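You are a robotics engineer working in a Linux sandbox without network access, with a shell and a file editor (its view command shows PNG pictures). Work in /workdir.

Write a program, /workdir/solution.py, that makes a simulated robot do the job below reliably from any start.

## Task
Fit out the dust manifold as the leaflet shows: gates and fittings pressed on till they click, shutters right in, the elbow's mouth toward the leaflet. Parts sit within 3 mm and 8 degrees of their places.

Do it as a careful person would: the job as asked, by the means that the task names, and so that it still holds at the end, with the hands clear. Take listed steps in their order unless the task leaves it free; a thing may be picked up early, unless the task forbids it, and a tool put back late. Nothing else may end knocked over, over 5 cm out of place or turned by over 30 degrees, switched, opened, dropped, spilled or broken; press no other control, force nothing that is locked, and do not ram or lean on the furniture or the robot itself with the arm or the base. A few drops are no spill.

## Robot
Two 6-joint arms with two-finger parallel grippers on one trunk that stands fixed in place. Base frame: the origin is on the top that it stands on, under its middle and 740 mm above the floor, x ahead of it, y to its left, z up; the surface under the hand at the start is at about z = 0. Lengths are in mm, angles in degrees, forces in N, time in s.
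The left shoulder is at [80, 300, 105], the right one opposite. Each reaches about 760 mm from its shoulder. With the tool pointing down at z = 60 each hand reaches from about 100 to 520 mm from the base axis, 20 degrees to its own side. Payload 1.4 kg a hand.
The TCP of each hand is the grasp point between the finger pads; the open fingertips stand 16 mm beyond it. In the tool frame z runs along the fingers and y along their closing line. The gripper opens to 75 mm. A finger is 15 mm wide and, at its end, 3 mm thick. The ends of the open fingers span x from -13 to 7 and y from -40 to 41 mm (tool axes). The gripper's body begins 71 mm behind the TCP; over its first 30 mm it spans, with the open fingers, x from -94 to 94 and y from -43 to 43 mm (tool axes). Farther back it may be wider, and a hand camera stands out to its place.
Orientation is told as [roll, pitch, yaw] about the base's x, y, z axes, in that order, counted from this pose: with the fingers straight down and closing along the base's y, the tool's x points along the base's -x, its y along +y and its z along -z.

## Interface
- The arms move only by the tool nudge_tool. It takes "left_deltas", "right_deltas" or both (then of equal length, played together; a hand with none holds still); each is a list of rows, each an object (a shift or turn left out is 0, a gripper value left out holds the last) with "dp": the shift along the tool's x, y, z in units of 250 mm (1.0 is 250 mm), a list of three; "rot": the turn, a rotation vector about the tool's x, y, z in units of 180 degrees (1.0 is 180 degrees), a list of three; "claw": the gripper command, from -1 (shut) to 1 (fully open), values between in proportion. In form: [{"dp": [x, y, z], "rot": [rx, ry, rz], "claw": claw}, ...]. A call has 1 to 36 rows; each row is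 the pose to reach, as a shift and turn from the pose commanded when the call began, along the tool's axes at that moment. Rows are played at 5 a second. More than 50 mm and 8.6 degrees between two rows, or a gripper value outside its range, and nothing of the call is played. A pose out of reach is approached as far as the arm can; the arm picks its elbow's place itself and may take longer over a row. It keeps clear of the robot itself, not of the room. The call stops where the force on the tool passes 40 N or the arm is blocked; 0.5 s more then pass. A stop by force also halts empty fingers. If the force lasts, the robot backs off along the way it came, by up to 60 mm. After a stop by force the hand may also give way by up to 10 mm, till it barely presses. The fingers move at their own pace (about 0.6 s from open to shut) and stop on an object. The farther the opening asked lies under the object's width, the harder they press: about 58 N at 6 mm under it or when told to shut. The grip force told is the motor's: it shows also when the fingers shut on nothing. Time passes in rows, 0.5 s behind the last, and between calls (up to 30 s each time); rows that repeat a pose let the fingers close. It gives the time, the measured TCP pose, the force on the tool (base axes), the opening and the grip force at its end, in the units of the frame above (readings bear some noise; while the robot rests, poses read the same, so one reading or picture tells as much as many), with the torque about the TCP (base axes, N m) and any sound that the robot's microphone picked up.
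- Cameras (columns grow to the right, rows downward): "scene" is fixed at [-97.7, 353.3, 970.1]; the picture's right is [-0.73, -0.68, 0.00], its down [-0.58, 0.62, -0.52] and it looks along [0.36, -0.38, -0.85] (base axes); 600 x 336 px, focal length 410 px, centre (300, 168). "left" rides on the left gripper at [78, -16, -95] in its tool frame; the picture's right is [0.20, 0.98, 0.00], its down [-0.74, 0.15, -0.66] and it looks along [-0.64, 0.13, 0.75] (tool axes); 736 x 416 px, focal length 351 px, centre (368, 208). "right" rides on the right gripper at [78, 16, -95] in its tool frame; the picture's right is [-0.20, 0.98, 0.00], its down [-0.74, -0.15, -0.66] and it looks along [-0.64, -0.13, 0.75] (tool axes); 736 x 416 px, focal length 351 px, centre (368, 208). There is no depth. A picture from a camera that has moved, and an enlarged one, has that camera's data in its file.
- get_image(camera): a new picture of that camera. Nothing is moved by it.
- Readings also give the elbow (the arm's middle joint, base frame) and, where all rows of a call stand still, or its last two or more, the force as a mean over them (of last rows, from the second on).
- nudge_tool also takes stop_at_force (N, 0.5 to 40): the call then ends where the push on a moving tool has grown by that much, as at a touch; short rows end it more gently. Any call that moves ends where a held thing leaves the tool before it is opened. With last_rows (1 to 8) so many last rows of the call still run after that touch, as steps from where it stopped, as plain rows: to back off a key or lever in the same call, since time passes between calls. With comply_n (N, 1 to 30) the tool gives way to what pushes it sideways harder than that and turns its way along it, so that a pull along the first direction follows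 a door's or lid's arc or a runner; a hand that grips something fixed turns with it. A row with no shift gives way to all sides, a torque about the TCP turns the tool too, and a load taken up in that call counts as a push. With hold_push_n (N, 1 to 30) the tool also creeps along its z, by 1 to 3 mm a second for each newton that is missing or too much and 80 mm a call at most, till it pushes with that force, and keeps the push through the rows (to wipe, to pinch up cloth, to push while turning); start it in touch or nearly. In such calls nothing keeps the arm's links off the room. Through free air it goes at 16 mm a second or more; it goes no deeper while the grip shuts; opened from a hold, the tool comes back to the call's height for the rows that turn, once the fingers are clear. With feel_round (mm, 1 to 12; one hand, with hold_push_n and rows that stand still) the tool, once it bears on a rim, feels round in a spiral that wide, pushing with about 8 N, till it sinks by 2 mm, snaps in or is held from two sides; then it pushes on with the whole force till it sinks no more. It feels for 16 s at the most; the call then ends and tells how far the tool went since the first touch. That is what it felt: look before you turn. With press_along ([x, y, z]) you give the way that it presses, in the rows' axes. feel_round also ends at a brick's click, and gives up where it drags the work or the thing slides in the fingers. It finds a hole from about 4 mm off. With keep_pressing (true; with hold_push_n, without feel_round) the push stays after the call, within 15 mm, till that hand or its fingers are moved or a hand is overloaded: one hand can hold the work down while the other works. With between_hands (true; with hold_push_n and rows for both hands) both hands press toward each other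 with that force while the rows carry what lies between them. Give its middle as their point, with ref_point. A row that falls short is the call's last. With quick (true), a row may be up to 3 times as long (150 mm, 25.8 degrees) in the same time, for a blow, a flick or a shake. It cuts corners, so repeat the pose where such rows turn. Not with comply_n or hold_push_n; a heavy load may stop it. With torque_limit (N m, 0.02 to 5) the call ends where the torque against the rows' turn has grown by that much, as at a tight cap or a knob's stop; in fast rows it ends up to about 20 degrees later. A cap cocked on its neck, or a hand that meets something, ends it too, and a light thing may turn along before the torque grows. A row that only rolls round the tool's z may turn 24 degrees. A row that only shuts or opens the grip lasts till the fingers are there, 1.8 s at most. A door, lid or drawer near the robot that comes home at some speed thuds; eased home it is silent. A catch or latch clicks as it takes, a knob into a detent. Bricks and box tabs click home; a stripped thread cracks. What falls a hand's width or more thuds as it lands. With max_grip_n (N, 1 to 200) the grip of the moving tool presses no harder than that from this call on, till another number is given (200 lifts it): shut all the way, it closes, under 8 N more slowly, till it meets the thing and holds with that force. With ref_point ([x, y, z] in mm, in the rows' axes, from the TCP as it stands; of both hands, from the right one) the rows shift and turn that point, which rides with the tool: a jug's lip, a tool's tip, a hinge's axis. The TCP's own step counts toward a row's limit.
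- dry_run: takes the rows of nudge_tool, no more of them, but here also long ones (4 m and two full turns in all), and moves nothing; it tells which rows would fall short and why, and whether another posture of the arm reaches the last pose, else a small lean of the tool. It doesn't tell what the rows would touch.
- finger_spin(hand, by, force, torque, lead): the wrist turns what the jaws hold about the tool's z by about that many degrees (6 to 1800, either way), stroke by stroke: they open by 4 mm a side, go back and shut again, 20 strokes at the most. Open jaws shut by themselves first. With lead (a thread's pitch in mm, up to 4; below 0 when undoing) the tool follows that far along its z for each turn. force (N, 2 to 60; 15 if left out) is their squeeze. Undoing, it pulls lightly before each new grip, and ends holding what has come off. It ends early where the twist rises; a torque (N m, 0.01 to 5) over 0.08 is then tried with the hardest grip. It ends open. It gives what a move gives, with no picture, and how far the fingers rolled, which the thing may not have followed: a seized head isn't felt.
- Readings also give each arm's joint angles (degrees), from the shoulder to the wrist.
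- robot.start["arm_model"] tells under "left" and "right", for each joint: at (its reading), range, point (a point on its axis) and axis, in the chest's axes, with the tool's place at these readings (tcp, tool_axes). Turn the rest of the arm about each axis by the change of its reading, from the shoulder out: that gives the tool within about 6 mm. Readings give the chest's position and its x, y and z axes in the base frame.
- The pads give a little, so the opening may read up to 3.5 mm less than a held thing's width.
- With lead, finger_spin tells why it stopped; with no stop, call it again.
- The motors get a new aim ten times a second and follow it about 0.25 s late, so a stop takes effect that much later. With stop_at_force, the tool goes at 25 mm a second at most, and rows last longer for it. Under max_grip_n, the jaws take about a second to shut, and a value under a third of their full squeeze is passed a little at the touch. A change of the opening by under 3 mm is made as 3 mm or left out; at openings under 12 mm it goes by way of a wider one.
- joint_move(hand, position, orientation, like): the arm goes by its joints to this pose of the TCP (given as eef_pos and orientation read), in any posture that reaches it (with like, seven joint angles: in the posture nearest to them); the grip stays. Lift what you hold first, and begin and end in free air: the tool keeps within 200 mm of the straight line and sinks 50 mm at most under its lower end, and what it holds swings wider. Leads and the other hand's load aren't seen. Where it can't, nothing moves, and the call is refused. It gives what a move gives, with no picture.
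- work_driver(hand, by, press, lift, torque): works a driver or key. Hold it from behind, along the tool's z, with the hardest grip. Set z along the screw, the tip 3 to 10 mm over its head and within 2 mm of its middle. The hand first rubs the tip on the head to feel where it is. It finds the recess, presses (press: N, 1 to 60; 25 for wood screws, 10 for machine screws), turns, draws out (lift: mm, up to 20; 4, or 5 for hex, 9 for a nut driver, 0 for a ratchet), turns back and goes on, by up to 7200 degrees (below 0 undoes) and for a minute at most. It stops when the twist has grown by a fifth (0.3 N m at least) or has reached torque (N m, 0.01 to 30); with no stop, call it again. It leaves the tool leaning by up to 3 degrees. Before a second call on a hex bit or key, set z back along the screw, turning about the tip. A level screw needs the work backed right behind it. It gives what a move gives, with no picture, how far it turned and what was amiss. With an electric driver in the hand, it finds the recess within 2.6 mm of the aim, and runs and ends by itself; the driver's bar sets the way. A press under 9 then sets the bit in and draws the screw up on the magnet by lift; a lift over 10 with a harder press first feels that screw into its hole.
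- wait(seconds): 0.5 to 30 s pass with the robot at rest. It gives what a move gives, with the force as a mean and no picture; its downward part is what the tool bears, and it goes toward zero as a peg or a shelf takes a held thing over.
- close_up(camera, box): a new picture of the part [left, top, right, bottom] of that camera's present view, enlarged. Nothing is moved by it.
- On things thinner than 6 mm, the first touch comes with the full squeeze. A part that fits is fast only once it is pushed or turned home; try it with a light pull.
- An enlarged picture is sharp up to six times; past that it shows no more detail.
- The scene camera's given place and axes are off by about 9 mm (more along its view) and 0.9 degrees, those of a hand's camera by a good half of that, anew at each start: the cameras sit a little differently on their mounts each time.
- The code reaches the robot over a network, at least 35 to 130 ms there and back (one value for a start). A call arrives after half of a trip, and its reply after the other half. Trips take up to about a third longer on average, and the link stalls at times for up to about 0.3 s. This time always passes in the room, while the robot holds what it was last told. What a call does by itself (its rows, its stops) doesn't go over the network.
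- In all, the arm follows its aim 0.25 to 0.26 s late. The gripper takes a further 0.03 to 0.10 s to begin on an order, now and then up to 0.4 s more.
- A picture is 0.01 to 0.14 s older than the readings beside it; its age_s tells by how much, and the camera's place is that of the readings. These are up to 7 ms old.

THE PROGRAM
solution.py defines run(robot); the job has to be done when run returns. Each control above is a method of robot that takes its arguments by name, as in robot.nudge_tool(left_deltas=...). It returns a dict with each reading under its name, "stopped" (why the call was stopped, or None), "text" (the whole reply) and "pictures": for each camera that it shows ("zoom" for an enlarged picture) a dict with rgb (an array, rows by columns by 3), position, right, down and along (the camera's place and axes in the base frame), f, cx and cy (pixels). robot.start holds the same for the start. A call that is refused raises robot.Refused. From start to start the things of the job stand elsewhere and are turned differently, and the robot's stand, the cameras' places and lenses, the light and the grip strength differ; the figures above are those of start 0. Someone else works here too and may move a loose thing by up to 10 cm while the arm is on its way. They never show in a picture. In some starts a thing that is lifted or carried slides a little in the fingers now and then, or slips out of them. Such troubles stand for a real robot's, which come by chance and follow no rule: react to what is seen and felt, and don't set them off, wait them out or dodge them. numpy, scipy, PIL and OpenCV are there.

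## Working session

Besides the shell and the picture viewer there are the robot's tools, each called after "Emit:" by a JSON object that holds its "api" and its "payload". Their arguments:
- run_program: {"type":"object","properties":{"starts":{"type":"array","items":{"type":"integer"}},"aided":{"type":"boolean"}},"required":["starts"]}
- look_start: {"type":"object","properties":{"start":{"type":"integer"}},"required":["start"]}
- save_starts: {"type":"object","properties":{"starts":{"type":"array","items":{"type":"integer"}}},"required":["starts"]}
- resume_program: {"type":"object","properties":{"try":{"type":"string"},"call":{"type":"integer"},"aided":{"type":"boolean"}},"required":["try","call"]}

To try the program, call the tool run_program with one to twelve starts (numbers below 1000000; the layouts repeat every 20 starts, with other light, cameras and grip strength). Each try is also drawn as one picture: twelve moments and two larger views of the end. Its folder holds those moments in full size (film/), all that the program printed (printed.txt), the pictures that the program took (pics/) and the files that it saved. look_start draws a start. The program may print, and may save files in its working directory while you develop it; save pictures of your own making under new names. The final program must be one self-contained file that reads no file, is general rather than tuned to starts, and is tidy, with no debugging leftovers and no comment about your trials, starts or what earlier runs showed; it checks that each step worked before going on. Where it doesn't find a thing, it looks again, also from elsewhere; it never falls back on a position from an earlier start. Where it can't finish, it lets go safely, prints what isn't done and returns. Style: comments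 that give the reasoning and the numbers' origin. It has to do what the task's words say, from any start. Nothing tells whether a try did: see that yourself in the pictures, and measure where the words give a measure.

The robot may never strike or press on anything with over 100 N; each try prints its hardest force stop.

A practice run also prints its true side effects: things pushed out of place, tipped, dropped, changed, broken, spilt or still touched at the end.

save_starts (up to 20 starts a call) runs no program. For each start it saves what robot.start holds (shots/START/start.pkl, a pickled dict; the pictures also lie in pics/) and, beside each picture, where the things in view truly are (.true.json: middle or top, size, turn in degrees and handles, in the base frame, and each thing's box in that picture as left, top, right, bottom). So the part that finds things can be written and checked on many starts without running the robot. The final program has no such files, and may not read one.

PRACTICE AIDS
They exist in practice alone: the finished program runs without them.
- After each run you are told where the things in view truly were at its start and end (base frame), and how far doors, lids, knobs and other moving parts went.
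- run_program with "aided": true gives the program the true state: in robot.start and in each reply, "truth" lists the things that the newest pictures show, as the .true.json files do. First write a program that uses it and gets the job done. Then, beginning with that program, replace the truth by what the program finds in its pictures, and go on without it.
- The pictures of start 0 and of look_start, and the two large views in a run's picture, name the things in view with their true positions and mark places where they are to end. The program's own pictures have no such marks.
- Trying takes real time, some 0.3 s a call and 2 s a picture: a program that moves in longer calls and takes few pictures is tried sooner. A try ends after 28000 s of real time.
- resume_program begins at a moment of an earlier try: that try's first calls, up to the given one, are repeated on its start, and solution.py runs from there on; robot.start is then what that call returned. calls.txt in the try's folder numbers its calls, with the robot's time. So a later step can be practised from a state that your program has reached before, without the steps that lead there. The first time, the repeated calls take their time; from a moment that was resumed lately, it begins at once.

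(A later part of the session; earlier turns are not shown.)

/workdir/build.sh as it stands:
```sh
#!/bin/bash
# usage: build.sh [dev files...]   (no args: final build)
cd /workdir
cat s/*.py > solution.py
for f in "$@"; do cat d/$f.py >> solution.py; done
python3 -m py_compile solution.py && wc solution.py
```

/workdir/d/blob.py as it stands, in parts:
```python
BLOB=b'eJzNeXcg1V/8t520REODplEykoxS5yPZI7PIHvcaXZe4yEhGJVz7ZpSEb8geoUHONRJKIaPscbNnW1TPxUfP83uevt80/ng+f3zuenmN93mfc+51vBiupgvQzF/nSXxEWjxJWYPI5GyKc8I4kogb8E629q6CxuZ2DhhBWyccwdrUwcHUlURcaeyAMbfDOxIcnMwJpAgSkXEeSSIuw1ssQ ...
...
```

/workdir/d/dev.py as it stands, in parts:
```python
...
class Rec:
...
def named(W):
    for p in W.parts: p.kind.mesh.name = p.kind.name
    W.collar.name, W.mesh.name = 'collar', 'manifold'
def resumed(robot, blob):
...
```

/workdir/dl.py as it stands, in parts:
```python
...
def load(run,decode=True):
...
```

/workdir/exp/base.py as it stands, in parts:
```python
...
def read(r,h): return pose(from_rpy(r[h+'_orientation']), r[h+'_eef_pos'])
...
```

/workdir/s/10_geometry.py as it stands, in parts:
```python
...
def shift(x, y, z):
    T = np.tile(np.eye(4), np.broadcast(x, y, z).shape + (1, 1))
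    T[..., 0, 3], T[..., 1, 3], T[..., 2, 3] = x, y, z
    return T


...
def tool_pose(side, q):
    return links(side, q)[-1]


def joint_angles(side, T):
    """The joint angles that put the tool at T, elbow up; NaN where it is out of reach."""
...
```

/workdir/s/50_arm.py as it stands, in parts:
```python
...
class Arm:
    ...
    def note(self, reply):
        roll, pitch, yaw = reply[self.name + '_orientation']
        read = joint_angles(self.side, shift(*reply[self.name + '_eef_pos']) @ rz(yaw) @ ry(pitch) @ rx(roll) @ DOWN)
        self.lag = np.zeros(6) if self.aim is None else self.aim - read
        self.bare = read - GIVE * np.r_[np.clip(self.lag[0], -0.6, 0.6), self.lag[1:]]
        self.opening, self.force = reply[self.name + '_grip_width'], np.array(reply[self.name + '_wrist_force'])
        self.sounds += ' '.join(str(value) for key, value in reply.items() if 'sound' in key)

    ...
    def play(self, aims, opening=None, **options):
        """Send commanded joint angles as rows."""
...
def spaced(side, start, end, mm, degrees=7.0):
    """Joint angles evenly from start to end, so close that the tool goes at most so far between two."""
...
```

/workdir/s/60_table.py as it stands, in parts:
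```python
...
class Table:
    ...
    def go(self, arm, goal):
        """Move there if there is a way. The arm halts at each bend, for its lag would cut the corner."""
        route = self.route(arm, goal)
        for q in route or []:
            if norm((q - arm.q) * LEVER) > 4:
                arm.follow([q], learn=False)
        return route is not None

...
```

```bash
cd /workdir; cat s/80_plan.py s/85_work.py; cat d/dev.py d/go.py d/survey.py res.py sh.py
```

```text
# ---------------------------------------------------------------------------------------------
# Planning the grips. Few parts lie so that one arm can take them straight to their place: most are
# first put down nearer, turned or stood up, and gripped anew, by either arm.

BACK, HOVER = 55.0, 32.0        # mm from which the fingers come at a part, and a part comes at its place
SHUTTER_IN = shift(-42, 0, SLOT - 2)            # a shutter's seat in its gate
SHUTTER_WAY = 64.0                              # from its tip at the slot's mouth to its seat


class Move:
    """One grip: the arm takes the part with it to the target, which is a port's seat or a pose on the table."""

    def __init__(self, part, arm, choice, target, upright, port_colour, cost):
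        self.part, self.arm, self.choice, self.target, self.port, self.cost = part, arm, choice, target, port_colour, cost
        i = choice % len(part.kind.grip)
        self.grip, self.width = part.kind.grip[i], part.kind.width[i]
        self.release = target @ part.kind.tipped[i] if upright else target


class Planner(Scout):
    def gate_at(self, colour):
        return next(part for part in self.parts if part.kind.name == 'gate' and part.colour == colour)

    def seat_for(self, part, colour):
        """Where a part belongs at this port, in the manifold's frame."""
        gate = port(colour) @ shift(0, 0, RING - GATE_BODY[0])
        if part.kind.name == 'gate':
            return gate
        return self.gate_at(colour).seat @ SHUTTER_IN if part.kind.name == 'shutter' else gate @ shift(0, 0, GATE_BODY[1])

    def goals(self, part):
        taken = [other.port for other in self.parts if other.kind is part.kind]
        turns = range(-90, 91, 15) if part.kind.is_round else [0]
        return [(colour, self.manifold @ self.seat_for(part, colour) @ rz(a)) for colour in part.ports if colour not in taken
                for a in turns]

    def free_places(self, part, count=450):
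        """Places on the open table in front of the manifold, drawn at random and turned at random."""
        x, y, yaw = self.random.uniform((-330, -400, -180), (-115, 480, 180), (6 * count, 3)).T
        places = self.manifold @ shift(x, y, 0) @ rz(yaw)
        room = clearance(self.fixed_ground() + self.part_solids([part]), np.c_[places[:, :3, 3] + (0, 0, 15), np.full(len(x), 45)])
        return places[(room > 22) & (places[:, 0, 3] > 150)][:count]

    def strain(self, arm, tools):
        """A cost for each tool pose: small in an easy posture, growing near the joints' stops, infinite beyond."""
        q = joint_angles(arm.side, tools)
        margin = arm.margin(q)
        twisted = np.nan_to_num(np.maximum(np.abs(q[..., 4]) - 35, 0) / 30 + np.maximum(np.abs(q[..., 5]) - 85, 0) / 40)
        return np.where(margin > 3, 2.5 / np.maximum(margin - 1, 2) + twisted ** 2, np.inf)

    def grip_costs(self, poses, grips, allowed, leaving):
        """For each pose, arm and grip, the cost of the worst posture at the grip and at the ends of its straight ways."""
        tools = poses[:, None] @ grips[allowed]
        costs = np.full((len(poses), 2, len(grips)), np.inf)
        for k, arm in enumerate(self.arms):
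            cost = self.strain(arm, tools)
            i, j = np.nonzero(np.isfinite(cost))
            for end in (tools[i, j] @ shift(0, 0, -BACK), shift(*leaving) @ tools[i, j]):
                cost[i, j] = np.maximum(cost[i, j], self.strain(arm, end))
            costs[:, k, allowed] = cost + 1
        return costs.reshape(len(poses), 2 * len(grips))

    def room_for(self, arm, tool, width, leaving, without):
        """The least clearance while the open hand comes at a grip, and while it takes the part away."""
        tools = np.r_[tool @ shift(0, 0, -np.array([0, 12, 30, BACK])), shift(*np.outer(leaving, (0.5, 1))) @ tool]
        return self.gaps(arm, joint_angles(arm.side, tools), gripper_balls(arm.side, opening_for(width)),
                         self.solids(arm, without, parked=True), floor=-60).min()

    def plan(self, part):
        """The first move of the cheapest series of up to four grips that takes a part to its place, or None."""
        kind, goals, rest = part.kind, self.goals(part), part.kind.rest_of(part.pose)
        count, up = len(kind.grip), np.array([0, 0, HOVER])
        out = -(SHUTTER_WAY + 15) * self.manifold[:3, 0] if kind.name == 'shutter' else up
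        # The nodes are where it lies, places to put it down upright or as it lies, and its seats.
        groups = [(part.pose[None], kind.grip, kind.over_table[rest], up),
                  (self.free_places(part) @ kind.rests[0], kind.tipped @ kind.grip, kind.over_table[0], up),
                  (self.free_places(part)[:999 * rest] @ kind.rests[rest], kind.grip, kind.over_table[rest], up),
                  (np.array([pose for _, pose in goals]), kind.grip, kind.fits, out)]
        poses, costs = np.concatenate([g[0] for g in groups]), np.concatenate([self.grip_costs(*g) for g in groups])
        group = np.repeat(np.arange(4), [len(g[0]) for g in groups])
        upright, seats = (group == 1) | ((group == 0) & (rest == 0)), np.flatnonzero(group == 3)
        no_taking = np.where((upright[:, None] & np.tile(kind.sideways, 2)) | (group == 3)[:, None], np.inf, 0)
        costs[seats] += np.tile((kind.lean - 24) / 20, 2) ** 2          # with this lean the camera sees the joint best
        for failed in part.failed:
            costs[0, failed] += 3
        checked = set()
        for _ in range(600):
            # onward[n][node, grip]: the cost from putting the part there with that grip, with n more grips to come.
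            taking, onward = costs + no_taking, [np.where((group == 3)[:, None], costs, np.inf)]
            for _ in range(3):
                further = (taking + onward[-1].min(0)).min(1, keepdims=True)
                further[0] = np.inf
                onward.append(costs + further)
            totals = [(taking[0] + each.min(0)).min() for each in onward]
            if not np.isfinite(min(totals)):
                return None
            node, series = 0, []
            for each in onward[int(np.argmin(totals))::-1]:
                grip = int(np.argmin(taking[node] + each.min(0)))
                series += [(node, grip), (int(np.argmin(each[:, grip])), grip)]
                node = series[-1][0]
            colour = goals[node - seats[0]][0]
            # Clearance is slow to reckon, so it is added only to the grips that come up as the best.
            fresh = [step for step in series if step not in checked]
            if not fresh:
                node, grip = series[1]
                return Move(part, self.arms[grip // count], grip, poses[node], group[node] == 1,
                            colour if group[node] == 3 else None, min(totals))
            for node, grip in fresh:
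                checked.add((node, grip))
                _, grips, _, leaving = groups[group[node]]
                without = [part] + [other for other in self.parts if group[node] == 3 and other.port == colour]
                room = self.room_for(self.arms[grip // count], poses[node] @ grips[grip % count], kind.width[grip % count], leaving, without)
                costs[node, grip] += np.inf if room < 2.5 else max(0, (5 if group[node] == 3 else 12) - room) / 5
                if room < 2.5:
                    break
        return None


def make_stages(kinds):
    """The leaflet's steps, in their order: the gates, the shutters, and the fittings on the gates."""
    fittings = ('elbow', 'black'), ('reducer', 'grey'), ('cuff', 'orange'), ('cap', 'white')
    return [[Part(kinds['gate'], colour, [colour]) for colour in PORTS],
            [Part(kinds['shutter'], 'steel', PORTS) for _ in PORTS],
            [Part(kinds[name], colour, [where]) for (name, colour), where in zip(fittings, PORTS)]]


# ---------------------------------------------------------------------------------------------
# Taking parts, putting them down, and fitting them.

FINE = (1.6, 1.1, 0.8, 0.55, 0.4)               # spreads (mm) for a fit whose guess is good
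DEPTH = 15.0                                    # how far a push fit goes in


class Worker(Planner):
    def __init__(self, arms, parts):
        super().__init__(arms, parts)
        self.collar = Mesh(collar_skin())

    def reach(self, arm, tool):
        q = joint_angles(arm.side, tool)
        if arm.margin(q) < 0 or not self.go(arm, q):
            raise Setback(f'the {arm.name} arm finds no way')

    def refind(self, arm, part, doubt):
        """Fit a loose part anew in a picture from close by. Tells whether it is there."""
        view = arm.look()
        starts = [None] + [shift(*step) @ part.pose for step in circle(doubt, 0, 4) if doubt > 5]
        fit = best_fit(view, part.kind.mesh, part.pose, (doubt, doubt, doubt * 0.7, 1.5, 1.5, doubt), (doubt / 2, 2.4) + FINE, starts=starts)
        dbg(f'[{view.n}] refind {part}', between(part.pose, fit.pose, part.kind.mesh.middle), f'{fit.outline:.2f} {fit.score:.2f} {fit.count}')
        show(view, 'refind', [(part.kind.mesh, fit.pose)])
        if fit.outline > 0.33:
            part.pose = fit.pose
        return fit.outline > 0.33

    def pick(self, move):
        arm, part = move.arm, move.part
        self.go_home(self.other(arm))
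        arm.set_opening(opening_for(move.width))
        self.reach(arm, part.pose @ move.grip @ shift(0, 0, -BACK))
        for doubt, back in ((9, 14), (3, 0)):
            if not self.refind(arm, part, doubt):
                part.forget()
                raise Setback(f'the {part} is not where it was')
            miss = arm.settle(part.pose @ move.grip @ shift(0, 0, -back), 3 if back else 1.3)
            dbg('  settled', miss)
        arm.part, arm.grip = part, inv(arm.tool) @ part.pose
        arm.set_opening(0)
        dbg('  width', arm.opening, move.width, 'grip off', between(arm.grip, inv(move.grip), part.kind.mesh.middle))
        if not -5 < arm.opening - move.width < 3:
            raise Setback(f'the fingers missed the {part}')
        arm.grip = shift(0, -apply(arm.grip, apply(move.grip, (0, 0, 8)))[1], 0) @ arm.grip
        arm.glide(shift(0, 0, HOVER) @ arm.tool, learn=False)
        self.measure_grip(arm, self.look_at_load(arm), 3)

    def look_at_load(self, arm):
        return arm.look(apply(arm.tool @ arm.grip, arm.part.kind.mesh.middle), 55)

    def measure_grip(self, arm, view, doubt, others=()):
        mesh = arm.part.kind.mesh
        fit = best_fit(view, mesh, arm.tool @ arm.grip, (doubt,) * 6, (2.4,) + FINE, others)
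        dbg(f'[{view.n}] in hand', between(arm.tool @ arm.grip, fit.pose, mesh.middle), f'{fit.outline:.2f} {fit.score:.2f} {fit.count}')
        show(view, 'hand', [(mesh, fit.pose)])
        arm.grip = inv(arm.tool) @ fit.pose
        return fit

    def let_go(self, arm, width):
        arm.relax()
        arm.set_opening(opening_for(width))
        arm.part = None

    def withdraw(self, arm):
        arm.glide(arm.tool @ shift(0, 0, -BACK), learn=False)

    def put_down(self, move):
        arm, part = move.arm, move.part
        tool = move.release @ inv(arm.grip)
        self.reach(arm, shift(0, 0, HOVER) @ tool)
        arm.settle(shift(0, 0, 10) @ tool, 2.5)
        arm.press(shift(0, 0, -3) @ tool, np.array([0, 0, -1.0]))
        dbg('  put down', between(tool, arm.tool), 'lag', arm.lag, arm.force)
        self.let_go(arm, move.width)
        part.pose = move.target
        self.withdraw(arm)
        if not self.refind(arm, part, 9):
            part.forget()

    def sight_joint(self, arm, seat, colour):
        """Measure the held part and its seat in one picture. Gives the seat's pose."""
        part = arm.part
        mesh, host = (self.collar, port(colour)) if part.kind.name == 'gate' else (self.gate_at(colour).kind.mesh, self.gate_at(colour).seat)
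        inside = inv(host) @ self.seat_for(part, colour)
        host = seat @ inv(inside)
        view = arm.look(apply(host, (0, 0, 25 if part.kind.name != 'gate' else 22)), 50)
        fit = best_fit(view, mesh, host, (3, 3, 3, 0.3, 0.3, 0.5), (2.4,) + FINE, [(part.kind.mesh, arm.tool @ arm.grip)])
        dbg(f'[{view.n}] host', between(host, fit.pose), f'{fit.outline:.2f} {fit.score:.2f} {fit.count}')
        held = self.measure_grip(arm, view, 1.5, [(mesh, fit.pose)])
        show(view, 'joint', [(mesh, fit.pose), (part.kind.mesh, held.pose)])
        seat = fit.pose @ inside
        dbg('   part from seat', euler(inv(seat) @ held.pose))
        return seat

    def line_up(self, arm, seat, colour, off, tip):
        """Bring the held part to seat @ off by the camera. Gives the seat's pose as last seen."""
        for _ in range(6):
            seat = self.sight_joint(arm, seat, colour)
            miss = between(arm.tool @ arm.grip, seat @ off, tip)
            if norm(miss[:3]) < 0.9 and norm(miss[3:]) < 1.0:
                break
            dbg('  settled', arm.settle(seat @ off @ inv(arm.grip), 0.5))
        return seat

    def press_on(self, move):
        arm, part, seat = move.arm, move.part, move.target
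        self.reach(arm, shift(0, 0, HOVER) @ seat @ inv(arm.grip))
        seat = self.line_up(arm, seat, move.port, shift(0, 0, DEPTH + 3), (0, 0, 0))
        for force in (0, 6, 12, 18, 24, 30):
            arm.sounds = ''
            arm.press(seat @ inv(arm.grip), np.array([0, 0, -force]))
            dbg('  pressed', force, euler(inv(seat) @ arm.tool @ arm.grip), 'F', arm.force, 'lag', arm.lag, arm.sounds)
            clicked = 'click' in arm.sounds
            seat = self.sight_joint(arm, seat, move.port)
            if clicked:
                break
        self.let_go(arm, move.width)
        part.port, part.seat = move.port, self.seat_for(part, move.port)
        self.withdraw(arm)
        arm.look(seat[:3, 3], 50)

    def slide_in(self, move):
        arm, part, seat = move.arm, move.part, move.target
        self.reach(arm, seat @ shift(-SHUTTER_WAY - 15, 0, 0) @ inv(arm.grip))
        seat = self.line_up(arm, seat, move.port, shift(-SHUTTER_WAY - 3, 0, 0), (76, 0, 2))
        for short, force in ((SHUTTER_WAY - 10, 0), (30, 0), (0, 0), (0, 8), (0, 16)):
            arm.sounds = ''
            arm.press(seat @ shift(-short, 0, 0) @ inv(arm.grip), force * seat[:3, 0])
            dbg('  pushed', short, force, euler(inv(seat) @ arm.tool @ arm.grip), 'F', arm.force, 'lag', arm.lag, arm.sounds)
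            seat = self.sight_joint(arm, seat, move.port)
        self.let_go(arm, move.width)
        part.port, part.seat = move.port, self.seat_for(part, move.port)
        self.withdraw(arm)
        arm.look(seat[:3, 3], 50)

    def carry_out(self, move):
        dbg(f'== {move.part} {move.arm.name} lean {move.part.kind.lean[move.choice % len(move.part.kind.grip)]} width {move.width} to', move.port, euler(move.target))
        self.pick(move)
        if move.port is None:
            self.put_down(move)
        elif move.part.kind.name == 'shutter':
            self.slide_in(move)
        else:
            self.press_on(move)


import pickle as _pickle, time as _time
np.set_printoptions(precision=2, suppress=True, linewidth=170)
class Rec:
    def __init__(s, robot):
        s._r = robot; s.start = robot.start; s.Refused = robot.Refused; s.n = 0; s.truth = robot.start.get('truth'); s.t = 0
        s.f = open('log.pkl', 'wb'); s.put('start', {}, robot.start)
    def put(s, name, kw, r):
        r = dict(r); r.pop('text', None) if name != 'dry_run' and not r.get('stopped') else None
        if 'pictures' in r:
            r['pictures'] = {c: dict(p, rgb=cv2.imencode('.png', p['rgb'])[1].tobytes()) for c, p in r['pictures'].items()}
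        _pickle.dump((s.n, name, kw, r), s.f); s.f.flush()
    def note(s, tag, **kw):
        _pickle.dump((s.n, 'note:' + tag, kw, {}), s.f); s.f.flush()
    def __getattr__(s, name):
        fn = getattr(s._r, name)
        def call(**kw):
            s.n += 1
            r = fn(**kw); s.put(name, kw, r)
            s.truth = r.get('truth', s.truth); s.t = r.get('time_s', s.t)
            for k, v in r.items():
                if 'sound' in k or 'heard' in k or ('out of reach' in k and s.n > 8) or (k == 'stopped' and v): print(f'  [{s.n}] {k}: {v}')
            return r
        return call
_dbg = open('debug.txt', 'w')
def dbg(*a): print(*a, file=_dbg, flush=True)
def euler(T): return np.r_[T[:3, 3], Rotation.from_matrix(T[:3, :3]).as_euler('xyz', degrees=True)]
_look = Arm.look
def _look2(self, at=None, reach=0):
    v = _look(self, at, reach); v.n = self.robot.n
    self.robot.note('look', arm=self.name, camera=v.pose, tool=self.tool, opening=self.opening, bare=self.bare, offset=self.offset, grip=self.grip, part=str(self.part))
    return v
Arm.look = _look2
_add = Calibration.add
def _add2(self, arm, fit):
    before = between(fit.pose, self.manifold, (0, 0, DECK)) if self.sightings else 0
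    _add(self, arm, fit)
    P = arm.tool @ arm.mount @ inv(fit.view.pose) @ fit.pose
    dbg(f'[{arm.robot.n}] sight {arm.name} {fit.score:.2f} q', np.round(arm.q), 'miss', before, '->', between(P, self.manifold, (0, 0, DECK)))
    arm.robot.note('calib', values=self.values.copy(), mounts=self.mounts, manifold=self.manifold)
Calibration.add = _add2
_play = Arm.play
def _play2(self, aims, opening=None, **o):
    q0 = self.bare
    try: _play(self, aims, opening, **o)
    finally:
        self.robot.note('play', arm=self.name, aim=np.array(aims[-1]), lag=self.lag, bare=self.bare, q0=q0, rows=len(aims), force=self.force)
        if np.abs(self.lag).max() > 3 and self.part is None: print(f'  [{self.robot.n}] big lag', self.lag, 'at', self.aim)
Arm.play = _play2
def state_of(S):
    return dict(n=S.arms[0].robot.n, values=S.calibration.values.copy(), mounts=S.calibration.mounts, sightings=list(S.calibration.sightings), leaflet=S.leaflet,
                arms=[{k: _pickle.loads(_pickle.dumps(v)) for k, v in vars(a).items() if k not in ('robot', 'part', 'lens')} | dict(held=a.part and S.parts.index(a.part), f=a.lens.f) for a in S.arms],
                parts=[{k: v for k, v in vars(p).items() if k != 'kind'} for p in S.parts], random=S.random.bit_generator.state)
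def checkpoint(S, tag):
    dbg(f'[{S.arms[0].robot.n}] checkpoint', tag)
    S.arms[0].robot.note('checkpoint', label=tag, state=state_of(S))
def show(view, tag, items):
    _robot.note('show', view=view.n, label=tag, poses=[(getattr(m, 'name', None), P) for m, P in items], camera=view.pose)
def named(W):
    for p in W.parts: p.kind.mesh.name = p.kind.name
    W.collar.name, W.mesh.name = 'collar', 'manifold'
def resumed(robot, blob):
    import base64, zlib
    st = _pickle.loads(zlib.decompress(base64.b64decode(blob))); robot.n = st['n']; arms = []
    stages = make_stages(make_kinds()); parts = sum(stages, [])
    for s in st['arms']:
        a = Arm.__new__(Arm); vars(a).update(s); a.robot = robot; a.part = None if s['held'] is None else parts[s['held']]
        a.lens = View(dict(f=s['f'], cx=368, cy=208, rgb=np.zeros((416, 736, 3), np.uint8)), np.eye(4)); arms.append(a)
    W = Worker(arms, parts)
    for p, s in zip(parts, st['parts']): vars(p).update(s)
    W.calibration.values, W.calibration.mounts, W.calibration.sightings, W.leaflet = st['values'], st['mounts'], st['sightings'], st['leaflet']
    W.random.bit_generator.state = st['random']
    vars(W).update(st.get('extra', {}))
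    return W, stages
def run(robot):
    global _robot
    _robot = robot = Rec(robot); t0 = _time.time()
    W, stages = resumed(robot, BLOB); named(W)
    count = 0
    try:
        for stage in stages:
            while count < MOVES and (todo := [p for p in stage if not p.fitted]):
                move = min((m for m in map(W.plan, todo) if m), key=lambda m: m.cost)
                W.carry_out(move); count += 1
                checkpoint(W, f'{move.part} {move.port}')
    except Setback as e: print('setback', e)
    print('done', robot.n, robot.t, _time.time() - t0, _time.process_time())
def run(robot):
    robot = Rec(robot); t0 = _time.time()
    arms = [Arm(robot, n) for n in ('left', 'right')]
    for a in arms: a.wake(home(a))
    stages = make_stages(make_kinds())
    S = Planner(arms, sum(stages, []))
    S.calibrate()
    dbg('values', S.calibration.values, _time.time() - t0)
    robot.note('search')
    ok = S.search(lambda: all(p.merit > SURE_MERIT for p in S.parts))
    print('found', ok, [round(p.merit, 2) for p in S.parts])
    for p in stages[0]:
        try: S.inspect(p)
        except Setback as e: print(e)
    for a in arms: S.go_home(a)
    checkpoint(S, 'survey')
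    print('done', robot.n, robot.t, _time.time() - t0, _time.process_time())
# usage: res.py RUN [checkpoint call or -1] [moves] : writes d/blob.py, builds, prints the call to resume at
import sys;exec(open('/workdir/dl.py').read())
import base64,zlib
C=[e[2] for e in load(sys.argv[1],False) if e[1]=='note:checkpoint'];n=int(sys.argv[2]) if len(sys.argv)>2 else -1
c=[c for c in C if n<0 or c['state']['n']<=n][-1]
open('/workdir/d/blob.py','w').write(f"BLOB={base64.b64encode(zlib.compress(pickle.dumps(c['state'])))!r}\nMOVES={sys.argv[3] if len(sys.argv)>3 else 99}\n")
os.system('/workdir/build.sh dev blob '+(sys.argv[4] if len(sys.argv)>4 else 'go'));print('resume',sys.argv[1],'at',c['state']['n'],c['label'])
# usage: sh.py RUN first last [labels] [cols] : montage of the fits shown
import sys;exec(open('/workdir/dl.py').read())
K=make_kinds();M={k:v.mesh for k,v in K.items()};M['collar']=Mesh(collar_skin());M['manifold']=manifold_mesh()
a,b=int(sys.argv[2]),int(sys.argv[3]);L=load(sys.argv[1],False);labels=sys.argv[4].split(',') if len(sys.argv)>4 and sys.argv[4]!='all' else None
S={e[2]['view']:e[2] for e in L if e[1]=='note:show'};ims=[]
for v in views(sys.argv[1]):
    s=S.get(v.n,dict(label='look',poses=[]))
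    if a<=v.n<=b and (labels is None or s['label'] in labels):
        ims.append(label(cv2.resize(draw(v,[(M[n],P,c) for (n,P),c in zip(s['poses'],[(255,0,255),(0,255,255),(0,255,0)])]),(736,416)),f"{v.n} {s['label']}"))
cols=int(sys.argv[5]) if len(sys.argv)>5 else 3
print(len(ims));save(ims[:cols*cols+cols],cols=cols,w=min(736,1800//cols))
```

```bash
cd /workdir; cat dl.py; cat runs/014_start1/debug.txt | head -120; ls runs runs/014_start1
```

```text
# development: load the library and helpers
import glob,pickle,time,os,sys,json
for f in sorted(glob.glob('/workdir/s/*.py')): exec(compile(open(f).read(),f,'exec'))
np.set_printoptions(precision=2,suppress=True,linewidth=170)
def load(run,decode=True):
    f=(glob.glob(f'/workdir/runs/{run}/log.pkl') or sorted(glob.glob(f'/workdir/runs/{run}*/log.pkl')))[0];out=[]
    with open(f,'rb') as h:
        while True:
            try: e=pickle.load(h)
            except EOFError: break
            if decode:
              for p in e[3].get('pictures',{}).values(): p['rgb']=cv2.imdecode(np.frombuffer(p['rgb'],np.uint8),1)
            out.append(e)
    return out
def draw(view,items,k=1,flip=True):
    im=cv2.resize(np.clip(view.image,0,255).astype(np.uint8),None,fx=k,fy=k,interpolation=cv2.INTER_CUBIC)
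    for n,it in enumerate(items):
        m,P=it[:2];col=it[2] if len(it)>2 else (255,0,255)
        e=Edges(view,m,P,[(a[0],a[1]) for j,a in enumerate(items) if j!=n] if len(items)<4 else (),most=3000)
        for u in (e.place(P)[0]+.5)*k-.5 if len(e.at) else []: cv2.circle(im,tuple(np.round(u*16).astype(int).tolist()),10,col,-1,cv2.LINE_AA,4)
    return np.ascontiguousarray(im[::-1,::-1]) if flip else im
def label(im,text): return cv2.putText(np.ascontiguousarray(im),text,(4,14),0,.45,(255,0,255),1,cv2.LINE_AA)
def save(ims,path='/workdir/tmp/m.png',cols=2,w=None):
    if w: ims=[cv2.resize(i,(w,int(i.shape[0]*w/i.shape[1])),interpolation=cv2.INTER_AREA) for i in ims]
    H=max(i.shape[0] for i in ims);W=max(i.shape[1] for i in ims);R=-(-len(ims)//cols);M=np.zeros((H*R,W*min(cols,len(ims)),3),np.uint8)
    for k,i in enumerate(ims): M[k//cols*H:k//cols*H+i.shape[0],k%cols*W:k%cols*W+i.shape[1]]=i
    cv2.imwrite(path,M[:,:,::-1])
def euler(T): return np.r_[T[:3,3],Rotation.from_matrix(T[:3,:3]).as_euler('xyz',degrees=True)]
def views(run):
    """the logged looks: View with .n,.arm,.info,.truth; .final = pose by the last calibration"""
    L=load(run);out=[];cal=([e[2] for e in L if e[1]=='note:calib'] or [None])[-1];phase='cal'
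    for n,name,kw,r in L:
        if 'pictures' in r and name in('get_image','close_up'): pic=r['pictures'].get('zoom') or r['pictures'][kw['camera']];truth=r.get('truth')
        if name=='note:search': phase='search'
        if name=='note:look':
            v=View(pic,kw['camera']);side=1 if kw['arm']=='left' else -1;v.blank(gripper_skins(side,kw['opening']),kw['tool'])
            v.n,v.arm,v.info,v.truth,v.side,v.phase,v.rgb=n,kw['arm'],kw,truth,side,phase,pic['rgb'];v.manifold=cal and cal['manifold'];out.append(v)
    return out
def calviews(run):
    """views with the pose given by the run's last calibration"""
    L=load(run,False);cal=[e[2] for e in L if e[1]=='note:calib'][-1];V=views(run);things={}
    for e in L:
        for t in e[3].get('truth',[]): things[(t['name'],tuple(t['centre']))]=t
    for v in V:
        k=int(v.side<0);x=cal['values'][9*k:9*k+9]
        v.pose=tool_pose(v.side,v.info['bare']+x[:6])@twist(np.r_[0,0,0,x[6:]],np.zeros(3))@cal['mounts'][k];v.things=list(things.values())
    return V
def kind_of(name):
    for key,k,c in (('shutter','shutter','steel'),('gate','gate',name.split()[0]),('elbow','elbow','black'),('reducer','reducer','grey'),('cuff','cuff','orange'),('blanking','cap','white')):
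        if key in name: return k,c
    return None,None
def silhouette(v,mesh,P):
    m=np.zeros(v.blind.shape,np.uint8)
    for tri in np.round(v.pixels(mesh.facing(inv(v.pose)@P))*8).astype(np.int32): cv2.fillConvexPoly(m,tri,1,8,3)
    return m
class FakeArm(Arm):
    def __init__(s,side): s.side=side;s.name='left' if side>0 else 'right';s.offset=np.zeros(6);s.part=s.grip=s.mount=None;s.opening=2.;s.bare=home(s)
def all_parts(K): return sum(make_stages(K),[])
def fake_scout(run,K):
    L=load(run,False);cal=[e[2] for e in L if e[1]=='note:calib'][-1];V=calviews(run)
    arms=[FakeArm(1),FakeArm(-1)]
    for k,a in enumerate(arms): a.mount=cal['mounts'][k];a.offset=cal['values'][9*k:9*k+6];a.lens=View(dict(f=V[0].f,cx=368,cy=208,rgb=np.zeros((416,736,3),np.uint8)),np.eye(4))
    S=Planner(arms,all_parts(K));S.calibration.values=cal['values'];S.calibration.sightings=[(0,)]*5+[(1,)]*5
    class F: pass
    fits=[]
    for v in V:
        if v.phase=='cal': f=F();f.view=v;f.pose=v.manifold;fits.append(f)
    S.leaflet=placed(find_leaflet(fits[:10]),LEAFLET)
    return S,V
def pose_arms(S,v):
    a=S.arms[int(v.side<0)];a.bare=v.info['bare'];a.opening=v.info['opening'];o=S.other(a);o.bare=home(o)-o.offset;return a
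def restore(run,label=None,K=None):
    st=[e[2]['state'] for e in load(run,False) if e[1]=='note:checkpoint' and (label is None or e[2]['label']==label)][-1]
    K=K or make_kinds();arms=[FakeArm(1),FakeArm(-1)];S=Planner(arms,all_parts(K))
    for a,s in zip(arms,st['arms']):
        vars(a).update(s);a.part=None if s['held'] is None else S.parts[s['held']];a.lens=View(dict(f=s['f'],cx=368,cy=208,rgb=np.zeros((416,736,3),np.uint8)),np.eye(4))
    for p,s in zip(S.parts,st['parts']): vars(p).update(s)
    S.calibration.values,S.calibration.mounts,S.calibration.sightings,S.leaflet=st['values'],st['mounts'],st['sightings'],st['leaflet']
    return S
def dbg(*a): pass
== yellow gate right lean 30 width 56 to yellow [471.08  -9.9   55.2    0.     0.    -0.55]
[85] refind yellow gate [0.24 0.16 0.15 0.17 0.22 0.14] 0.61 0.53 322
  settled 2.4591735492441047
[87] refind yellow gate [-1.07  0.42  0.33 -0.23  0.13 -0.04] 0.62 0.57 306
  settled 3.347187174931145
  width 55.5 56 grip off [-1.34  2.54 -1.67 -0.58 -0.3   0.39]
[95] in hand [ 0.63 -0.25  0.06 -0.29  0.02 -0.28] 0.68 0.62 280
[99] host [-1.96  0.98  2.67 -0.02 -0.04  0.01] 0.58 0.60 216
[99] in hand [-0.2   0.06  0.09  0.08  0.07  0.22] 0.72 0.58 174
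   part from seat [ 0.13 -1.36 27.55 -0.3   0.36  0.43]
  settled 2.575738891172597
[105] host [ 0.38 -0.68 -0.36 -0.01  0.03 -0.  ] 0.58 0.61 161
[105] in hand [ 0.07 -0.07 -0.03 -0.09  0.2  -0.16] 0.74 0.60 205
   part from seat [-2.47 -0.37 19.73 -0.34  0.33  0.03]
  settled 1.5666507530309415
[111] host [ 0.02  0.1  -0.24 -0.02  0.02 -0.01] 0.59 0.62 154
[111] in hand [ 0.08 -0.   -0.07 -0.    0.03 -0.01] 0.75 0.62 218
   part from seat [-0.07 -1.28 17.04 -0.19  0.1  -0.24]
  settled 1.1065208787362681
[117] host [-0.13  0.72 -0.05  0.03  0.01 -0.01] 0.59 0.63 165
[117] in hand [-0.   -0.01  0.02  0.01 -0.02 -0.01] 0.75 0.61 213
   part from seat [ 1.15 -0.9  17.65  0.36 -0.14  0.05]
  settled 3.5871141916044715
[123] host [ 0.24 -0.7  -0.31 -0.    0.04 -0.  ] 0.60 0.62 169
[123] in hand [ 0.   -0.02  0.03  0.01 -0.03 -0.06] 0.76 0.62 215
   part from seat [ 2.75 -0.76 16.86 -0.07 -0.18 -0.56]
  settled 1.9509056008673475
[129] host [ 0.11 -0.4   0.4  -0.04  0.03 -0.  ] 0.60 0.62 165
[129] in hand [-0.01  0.02  0.01 -0.06  0.04 -0.05] 0.74 0.61 206
   part from seat [ 0.05 -1.5  18.3  -0.19  0.08 -0.13]
  settled 4.979152023018884
  pressed 0 [ 1.14 -0.67  3.26  0.03 -0.06 -0.18] F [-1.5  0.8  0.3] lag [-0.4   1.24  1.2  -1.34 -0.99  0.57] 
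[136] host [-0.89  0.56  1.64  0.    0.03 -0.  ] 0.61 0.66 41
[136] in hand [ 0.18 -0.01  0.09  0.1  -0.38  0.11] 0.72 0.63 257
   part from seat [ 2.38 -1.18  1.71  0.13 -0.47 -0.07]
  pressed 6 [ 1.88  1.09 -1.24  0.16 -0.21  0.2 ] F [ 0.2 -2.5  4.9] lag [ 0.6   3.1   0.03  3.63  1.3  -0.93] 
[138] host [ 0.37  1.16 -0.4   0.   -0.01 -0.  ] 0.62 0.67 32
[138] in hand [ 0.02 -0.   -0.    0.06  0.01 -0.05] 0.71 0.62 259
   part from seat [ 1.54 -0.05 -0.84  0.21 -0.2   0.16]
  pressed 12 [ 1.5   0.33 -0.62 -0.15  0.   -0.1 ] F [-0.3 -1.2  9.8] lag [ 0.58  4.74  2.09  5.05  0.9  -0.67] 
[140] host [ 0.19  0.47  0.17 -0.   -0.   -0.  ] 0.62 0.68 32
[140] in hand [ 0.05  0.01 -0.    0.02 -0.05  0.05] 0.70 0.63 259
   part from seat [ 1.39 -0.13 -0.79 -0.13 -0.05 -0.05]
  pressed 18 [ 0.51 -0.13 -1.09 -0.01 -0.21  0.06] F [ 2.7  0.6 13.9] lag [ 0.56  4.12  3.8   6.67  3.16 -0.66] 
[142] host [-0.66 -0.19 -0.42 -0.   -0.    0.  ] 0.62 0.68 32
[142] in hand [-0.04 -0.    0.02 -0.02  0.04 -0.02] 0.71 0.62 258
   part from seat [ 1.1   0.05 -0.65 -0.02 -0.17  0.04]
  pressed 24 [ 1.3   0.45 -0.39  0.07 -0.19 -0.07] F [ 3.   0.3 15.1] lag [ 0.58  5.81  4.09 10.1   3.97 -0.45] 
[144] host [ 0.32  0.66  0.31 -0.   -0.    0.  ] 0.62 0.67 32
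[144] in hand [ 0.03  0.02 -0.01  0.01 -0.    0.04] 0.71 0.62 259
   part from seat [ 1.02 -0.19 -0.72  0.08 -0.19 -0.03]
  pressed 30 [-0.07 -1.05 -8.19 -0.59  1.15  0.12] F [-0.4 -3.6 26.1] lag [ 0.77  9.81  6.05 11.56  7.77 -0.5 ] 
[146] host [ 1.55  0.04  1.88 -0.    0.01 -0.  ] 0.00 0.00 0
[146] in hand [ 0.02  0.    0.12  0.28 -0.86 -0.02] 0.56 0.58 281
   part from seat [-1.23 -0.97 -9.97 -0.31  0.29  0.1 ]
[150] checkpoint yellow gate yellow
== red gate left lean 30 width 56 to red [471.95  80.09  55.2    0.     0.    -0.55]
[156] refind red gate [ 1.53 -1.12 -0.85 -0.12  0.3   0.33] 0.72 0.57 319
  settled 6.727729455455154
[162] refind red gate [-1.76  0.23 -0.08 -0.02  0.04  0.07] 0.73 0.63 303
  settled 0.5193464163469506
  width 55.5 56 grip off [-0.43  0.04 -0.29  0.13 -0.11 -0.25]
[167] in hand [ 0.29  0.11  1.12 -0.5  -0.32  0.4 ] 0.75 0.65 274
[171] host [-3.01  1.78 -1.86  0.14 -0.11 -0.01] 0.67 0.65 234
[171] in hand [-0.28 -0.08  0.09 -0.17  0.14 -0.31] 0.77 0.66 170
   part from seat [ 2.31  0.   26.27  0.01  1.04 -0.12]
  settled 1.4706469461873137
[177] host [ 1.1  -0.08 -0.94  0.09 -0.05 -0.  ] 0.64 0.68 158
[177] in hand [ 0.19  0.05 -0.01  0.24  0.04  0.1 ] 0.80 0.69 209
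   part from seat [-1.9   0.88 17.92  0.17  0.36  0.09]
  settled 2.54830171618662
[183] host [ 0.16  0.33 -0.01  0.06 -0.04  0.  ] 0.67 0.70 157
[183] in hand [ 0.06  0.01 -0.02 -0.01 -0.04  0.04] 0.80 0.69 210
   part from seat [ 0.24  1.39 16.09  0.08  0.36  0.1 ]
  settled 1.5756083725690508
[189] host [-0.3  -0.31  0.35  0.08 -0.07 -0.  ] 0.65 0.67 178
[189] in hand [-0.09 -0.02  0.03  0.05  0.06  0.02] 0.79 0.66 188
   part from seat [ 0.53 -0.73 18.78  0.03 -0.02  0.14]
  settled 2.683122797228265
[195] host [-0.02 -0.38 -0.34  0.03 -0.02  0.01] 0.64 0.69 149
[195] in hand [ 0.04  0.02 -0.03 -0.05 -0.01  0.03] 0.80 0.69 213
   part from seat [-2.15  0.76 16.69 -0.13  0.32  0.03]
  settled 0.9450833399457825
[201] host [-0.05  0.37  0.47  0.04 -0.04  0.  ] 0.65 0.68 163
[201] in hand [ 0.03  0.    0.01  0.01 -0.05 -0.1 ] 0.80 0.68 207
   part from seat [ 0.15 -0.33 16.59 -0.05 -0.07 -0.15]
  settled 0.989929879052327
  pressed 0 [ 0.97  0.2   1.35  0.11 -0.69  0.4 ] F [ 1.1 -0.6  0.3] lag [ 0.5   1.04  0.58 -0.3   0.31  0.62] 
[208] host [-0.02 -0.36  0.74 -0.01  0.   -0.  ] 0.64 0.70 35
[208] in hand [ 0.19  0.03  0.05 -0.07 -0.25 -0.02] 0.76 0.68 251
   part from seat [ 1.28  0.56  0.65  0.05 -0.94  0.38]
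  pressed 6 [ 1.08 -0.4   0.22  0.11 -0.4   0.14] F [-0.8  1.6  5.1] lag [ 0.48  2.52  0.55  2.95 -1.51 -0.84] 
[210] host [ 0.05 -0.58  0.27 -0.01 -0.    0.  ] 0.62 0.68 34
[210] in hand [ 0.01  0.   -0.   -0.03 -0.06  0.03] 0.75 0.68 250
   part from seat [ 1.05  0.17 -0.05  0.08 -0.46  0.18]
  pressed 12 [ 1.19 -0.09 -0.3  -0.09 -0.16 -0.02] F [-1.6  0.5 11.2] lag [ 0.33  4.25  1.93  5.27 -1.82 -0.68] 
[212] host [ 0.16 -0.21  0.01 -0.01 -0.   -0.  ] 0.62 0.68 33
[212] in hand [ 0.01  0.   -0.02  0.04  0.08 -0.05] 0.74 0.68 251
   part from seat [ 1.    0.14 -0.33 -0.04 -0.07 -0.07]
  pressed 18 [ 0.16 -0.11 -0.25 -0.36 -0.48  0.45] F [ 3.1 -1.8 13.6] lag [-0.31  3.73  4.05  8.27 -1.4   0.4 ] 
[214] host [-0.36 -0.38 -0.12 -0.01  0.   -0.  ] 0.64 0.69 33
[214] in hand [-0.01 -0.01  0.01 -0.02 -0.01 -0.01] 0.75 0.69 248
   part from seat [ 0.52  0.26 -0.13 -0.38 -0.5   0.44]
  pressed 24 [ 0.35  0.01 -3.55  0.16  0.36 -0.1 ] F [-2.5  3.3 20.4] lag [-0.37  7.39  4.73  9.82 -3.17 -0.62] 
[216] host [-1.08 -0.32 -1.99 -0.01 -0.01 -0.  ] 0.64 0.70 32
[216] in hand [-0.01  0.    0.06 -0.14  0.2   0.02] 0.75 0.69 248
   part from seat [ 1.34  0.3  -1.51  0.03  0.57 -0.08]
  pressed 30 [ 1.5   0.66 -0.35 -0.16 -0.86 -0.01] F [ 3.7 -1.6 25.4] lag [-0.36  7.42  6.41 12.56 -3.02  1.01] 
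[218] host [ 0.    0.46  0.81 -0.    0.   -0.  ] 0.65 0.70 33
[218] in hand [ 0.01 -0.01  0.11  0.03  1.26 -0.03] 0.78 0.69 245
   part from seat [ 0.97  0.2  -1.06 -0.13  0.4  -0.05]
[222] checkpoint red gate red
runs:
002_start1
003_start10
004_start10
005_start10
006_start10
007_start10
008_start0
009_start16
010_start16
011_start16
011_start5
012_start20
012_start21
012_start22
012_start23
012_start24
012_start25
012_start26
012_start28
012_start32
012_start36
013_start0
013_start1
013_start2
013_start3
013_start4
013_start5
013_start6
013_start7
013_start8
013_start9
014_start1

runs/014_start1:
calls.txt
debug.txt
film
film.png
log.pkl
pics
printed.txt
solution.py
```

```bash
cd /workdir; export OMP_NUM_THREADS=1 OPENBLAS_NUM_THREADS=1; cat > tmp/t40.py <<'E'
exec(open('/workdir/dl.py').read())
L=load('014_start1',False)
prev={}
for n,name,kw,r in L:
    if name=='note:play' and 96<=n<=135:
        a=kw['arm'];read=kw['aim']-kw['lag']
        if a in prev: print(n,kw['rows'],'dAim',kw['aim']-prev[a][0],'dRead',read-prev[a][1],'lag',kw['lag'])
        prev[a]=(kw['aim'],read)
print(prev)
E
python3 tmp/t40.py
```

```text
97 6 dAim [-10.73  24.6  -36.83  15.31   5.23  15.74] dRead [-10.33  22.65 -37.    14.87   5.04  14.36] lag [-0.17  0.72 -0.79  0.56  0.76  0.73]
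98 4 dAim [ 1.    4.02  1.69 -1.41 -2.    0.  ] dRead [ 0.41  3.74  0.68 -0.32 -0.34  0.07] lag [ 0.43  1.    0.22 -0.53 -0.9   0.65]
100 3 dAim [ 0.3  -3.35  3.59 -2.89 -0.35 -2.4 ] dRead [ 0.32 -0.18  2.96 -2.39 -0.19 -0.74] lag [ 0.41 -2.16  0.85 -1.03 -1.05 -1.  ]
101 3 dAim [-1.   -0.6   0.34 -0.54 -0.06  0.  ] dRead [-0.34 -0.28  0.03 -0.41 -0.02 -0.34] lag [-0.25 -2.49  1.15 -1.15 -1.1  -0.66]
102 3 dAim [-0.03 -0.32  0.38 -0.19 -0.11  1.97] dRead [-0.07 -0.31  0.48 -0.3  -0.16  0.27] lag [-0.22 -2.5   1.06 -1.04 -1.04  1.04]
103 3 dAim [ 0.91 -0.06 -2.42  2.13  2.17  0.23] dRead [ 0.34 -0.38 -0.24  0.65  0.31  0.21] lag [ 0.35 -2.18 -1.12  0.45  0.81  1.06]
104 3 dAim [-0.88  3.74  2.33 -2.06  0.    0.  ] dRead [-0.23  0.29  0.15 -0.12 -0.06  0.17] lag [-0.29  1.27  1.05 -1.49  0.88  0.89]
106 3 dAim [-0.23 -3.79  0.66 -1.08  0.04  0.  ] dRead [-0.09 -0.25  0.14 -0.45  0.22  0.01] lag [-0.43 -2.27  1.58 -2.12  0.7   0.88]
107 3 dAim [-0.12 -0.1   0.47 -0.58 -2.06  0.  ] dRead [-0.01  0.07  0.02 -0.62 -0.35  0.03] lag [-0.53 -2.44  2.02 -2.09 -1.01  0.85]
108 3 dAim [-0.2  -0.11  0.52 -0.06  1.95  0.  ] dRead [-0.4  -0.24  1.27 -0.84  0.45  0.18] lag [-0.33 -2.31  1.28 -1.3   0.5   0.67]
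109 3 dAim [ 1.25  3.87 -3.28  2.77 -1.91  0.  ] dRead [ 0.53  0.39 -0.95  1.14 -0.41  0.04] lag [ 0.39  1.18 -1.06  0.33 -1.    0.63]
110 3 dAim [ 0.03 -3.77  2.64 -2.07  0.   -1.95] dRead [ 0.01 -0.23  0.33 -0.27 -0.14 -0.46] lag [ 0.42 -2.37  1.25 -1.47 -0.86 -0.87]
112 3 dAim [ 0.11 -0.1  -2.54 -0.09  1.67  0.  ] dRead [ 0.17 -0.14 -0.5  -0.26  0.12 -0.17] lag [ 0.37 -2.33 -0.78 -1.3   0.7  -0.7 ]
113 4 dAim [-1.11  3.82  2.46  1.95  0.22  2.25] dRead [-0.26  0.32  0.55  0.37  0.14  0.73] lag [-0.48  1.17  1.13  0.28  0.78  0.82]
114 3 dAim [-0.19  0.   -2.2  -1.8   0.05 -2.13] dRead [-0.08  0.71 -1.33 -0.02 -0.05 -0.56] lag [-0.59  0.46  0.25 -1.5   0.87 -0.74]
115 3 dAim [-0.1  -3.74  2.07 -0.16  0.1   1.92] dRead [-0.37 -1.12  1.46 -0.64  0.4   0.24] lag [-0.33 -2.16  0.87 -1.02  0.57  0.94]
116 3 dAim [ 1.3   3.72 -1.36  1.88 -2.04  0.  ] dRead [ 0.44  0.13  0.25 -0.09 -0.19  0.21] lag [ 0.53  1.44 -0.74  0.95 -1.28  0.73]
118 3 dAim [ 0.24  0.36 -0.73  0.71 -0.32 -1.86] dRead [ 0.27  0.42 -0.08  0.61 -0.56 -0.29] lag [ 0.5   1.38 -1.39  1.06 -1.04 -0.84]
119 3 dAim [ 0.    0.   -0.66  0.19  2.1   0.  ] dRead [ 0.19  0.33 -0.94  0.92  0.09 -0.27] lag [ 0.3   1.05 -1.11  0.33  0.96 -0.57]
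120 3 dAim [-1.18 -3.8   2.3  -2.26  0.33  1.86] dRead [-0.41 -0.52  0.48 -0.87  0.69  0.73] lag [-0.46 -2.23  0.7  -1.07  0.6   0.56]
121 3 dAim [-0.11 -0.04 -2.15  0.   -2.19 -1.93] dRead [-0.01 -0.22 -0.13 -0.1  -0.82 -0.67] lag [-0.56 -2.05 -1.32 -0.97 -0.77 -0.7 ]
122 3 dAim [-0.19  3.82 -0.22  1.63  1.9   0.  ] dRead [-0.37  0.79 -0.51  0.16  0.29 -0.02] lag [-0.39  0.98 -1.04  0.5   0.84 -0.69]
124 3 dAim [ 1.36 -3.68  2.27  0.    0.28  1.73] dRead [ 0.38 -0.26  0.2   0.12  0.62  0.41] lag [ 0.59 -2.44  1.03  0.38  0.5   0.64]
125 3 dAim [ 0.11 -0.33  0.27 -1.66 -1.79  0.  ] dRead [ 0.33 -0.59  0.28 -0.08 -0.35  0.03] lag [ 0.37 -2.18  1.02 -1.19 -0.94  0.61]
126 3 dAim [-1.34  3.63  0.03 -0.17 -0.12  0.  ] dRead [-0.68  0.12  0.97 -0.7   0.01  0.02] lag [-0.29  1.34  0.07 -0.66 -1.07  0.59]
127 3 dAim [ 1.11  0.26 -2.2   1.84 -0.2   0.  ] dRead [ 0.33  0.48 -0.9   0.79 -0.32 -0.06] lag [ 0.48  1.12 -1.22  0.39 -0.95  0.65]
128 3 dAim [ 0.09 -3.71 -0.13 -1.32  1.81  0.  ] dRead [-0.01 -0.44 -0.24  0.08  0.27  0.12] lag [ 0.58 -2.15 -1.11 -1.01  0.59  0.53]
130 3 dAim [ 0.07  0.    1.52 -0.25  0.1   0.  ] dRead [ 0.1  -0.32  0.27 -0.84  0.12 -0.03] lag [ 0.56 -1.83  0.13 -0.42  0.56  0.56]
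131 3 dAim [ 0.    3.49 -1.41  1.47  0.    0.  ] dRead [ 0.17  0.22 -0.1   0.13  0.01  0.02] lag [ 0.39  1.43 -1.17  0.92  0.54  0.53]
132 3 dAim [-1.19  0.32 -0.11  0.53  0.    0.  ] dRead [-0.4   0.44 -0.02  0.66  0.13 -0.03] lag [-0.39  1.31 -1.26  0.78  0.41  0.57]
133 3 dAim [-0.09 -3.82 -0.09 -1.5  -1.71  0.  ] dRead [-0.03 -0.3  -0.13 -0.15 -0.26  0.06] lag [-0.46 -2.21 -1.22 -0.57 -1.03  0.51]
134 3 dAim [-0.15 -0.04  1.53 -0.05 -0.06  0.  ] dRead [-0.07 -0.44 -0.1   0.06 -0.23 -0.02] lag [-0.54 -1.81  0.41 -0.68 -0.86  0.53]
135 9 dAim [ 0.    3.49  4.75 -4.36  0.    0.  ] dRead [-0.14  0.43  3.95 -3.7   0.13 -0.04] lag [-0.4   1.24  1.2  -1.34 -0.99  0.57]
{'right': (array([ 38.94,  37.76,  66.47,  50.7 , -19.62, -35.05]), array([ 39.33,  36.52,  65.27,  52.05, -18.63, -35.61]))}
```

```bash
cd /workdir; export OMP_NUM_THREADS=1 OPENBLAS_NUM_THREADS=1; cat > d/fric.py <<'E'
def run(robot):
    global _robot
    _robot = robot = Rec(robot); t0 = _time.time()
    W, stages = resumed(robot, BLOB); named(W)
    arm = W.arms[1]; rng = np.random.default_rng(1)
    q = joint_angles(arm.side, shift(0, 0, 70) @ tool_pose(arm.side, np.array([39., 37, 65, 52, -19, -35])))
    W.go(arm, q); base = arm.aim.copy()
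    robot.note('ramp')
    for a in list(np.arange(0, 3.6, .12)) + list(np.arange(3.6, -2.6, -.12)) + list(np.arange(-2.6, 2.6, .12)):
        arm.play([base + a * np.array([.5, 1, -1, 1, 1, .7])])
    robot.note('dither')
    band = np.array([.45, 1.75, 1.15, .9, .9, .7])
    for hold, n, hi, lo in ((1, 24, 2.2, .6), (2, 14, 1.7, .6), (2, 8, 1.6, .7), (1, 12, 2.0, .8)):
        for k in range(12):
            c = base + rng.normal(0, .4, 6)
            rows = [c + (-1) ** i * a * band * (1, 1, -1, 1, 1, 1) for i, a in enumerate(np.linspace(hi, lo, n)) for _ in range(hold)]
            rows = [r for s, e in zip([arm.aim] + rows[:-1], rows) for r in spaced(arm.side, s, e, 140, 25)[1:]]
            arm.play(rows + [c] * 2, quick=True)
            robot.note('d', setting=(hold, n, hi, lo), lag=arm.lag)
    robot.note('pulse')
    for hold in (1, 2):
        for k in range(70):
            a = rng.choice([-1, 1], 6) * rng.uniform(.7, 2.4 if hold == 1 else 1.8, 6) * band
            c = arm.aim - arm.lag + np.array([0, -.5, 0, -.3, -.1, 0])
            before = arm.aim - arm.lag
            a = np.where(np.abs(before - base) > 2, -np.sign(before - base) * np.abs(a), a)
            arm.play([c + a] * hold + [c], quick=True)
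            robot.note('p', hold=hold, a=a, went=arm.aim - arm.lag - before)
    print('done', robot.n, robot.t, _time.time() - t0)
E
python3 res.py 013_start1 -1 0 fric
```

```text
  1769  12019 102534 solution.py
resume 013_start1 at 81 survey
```

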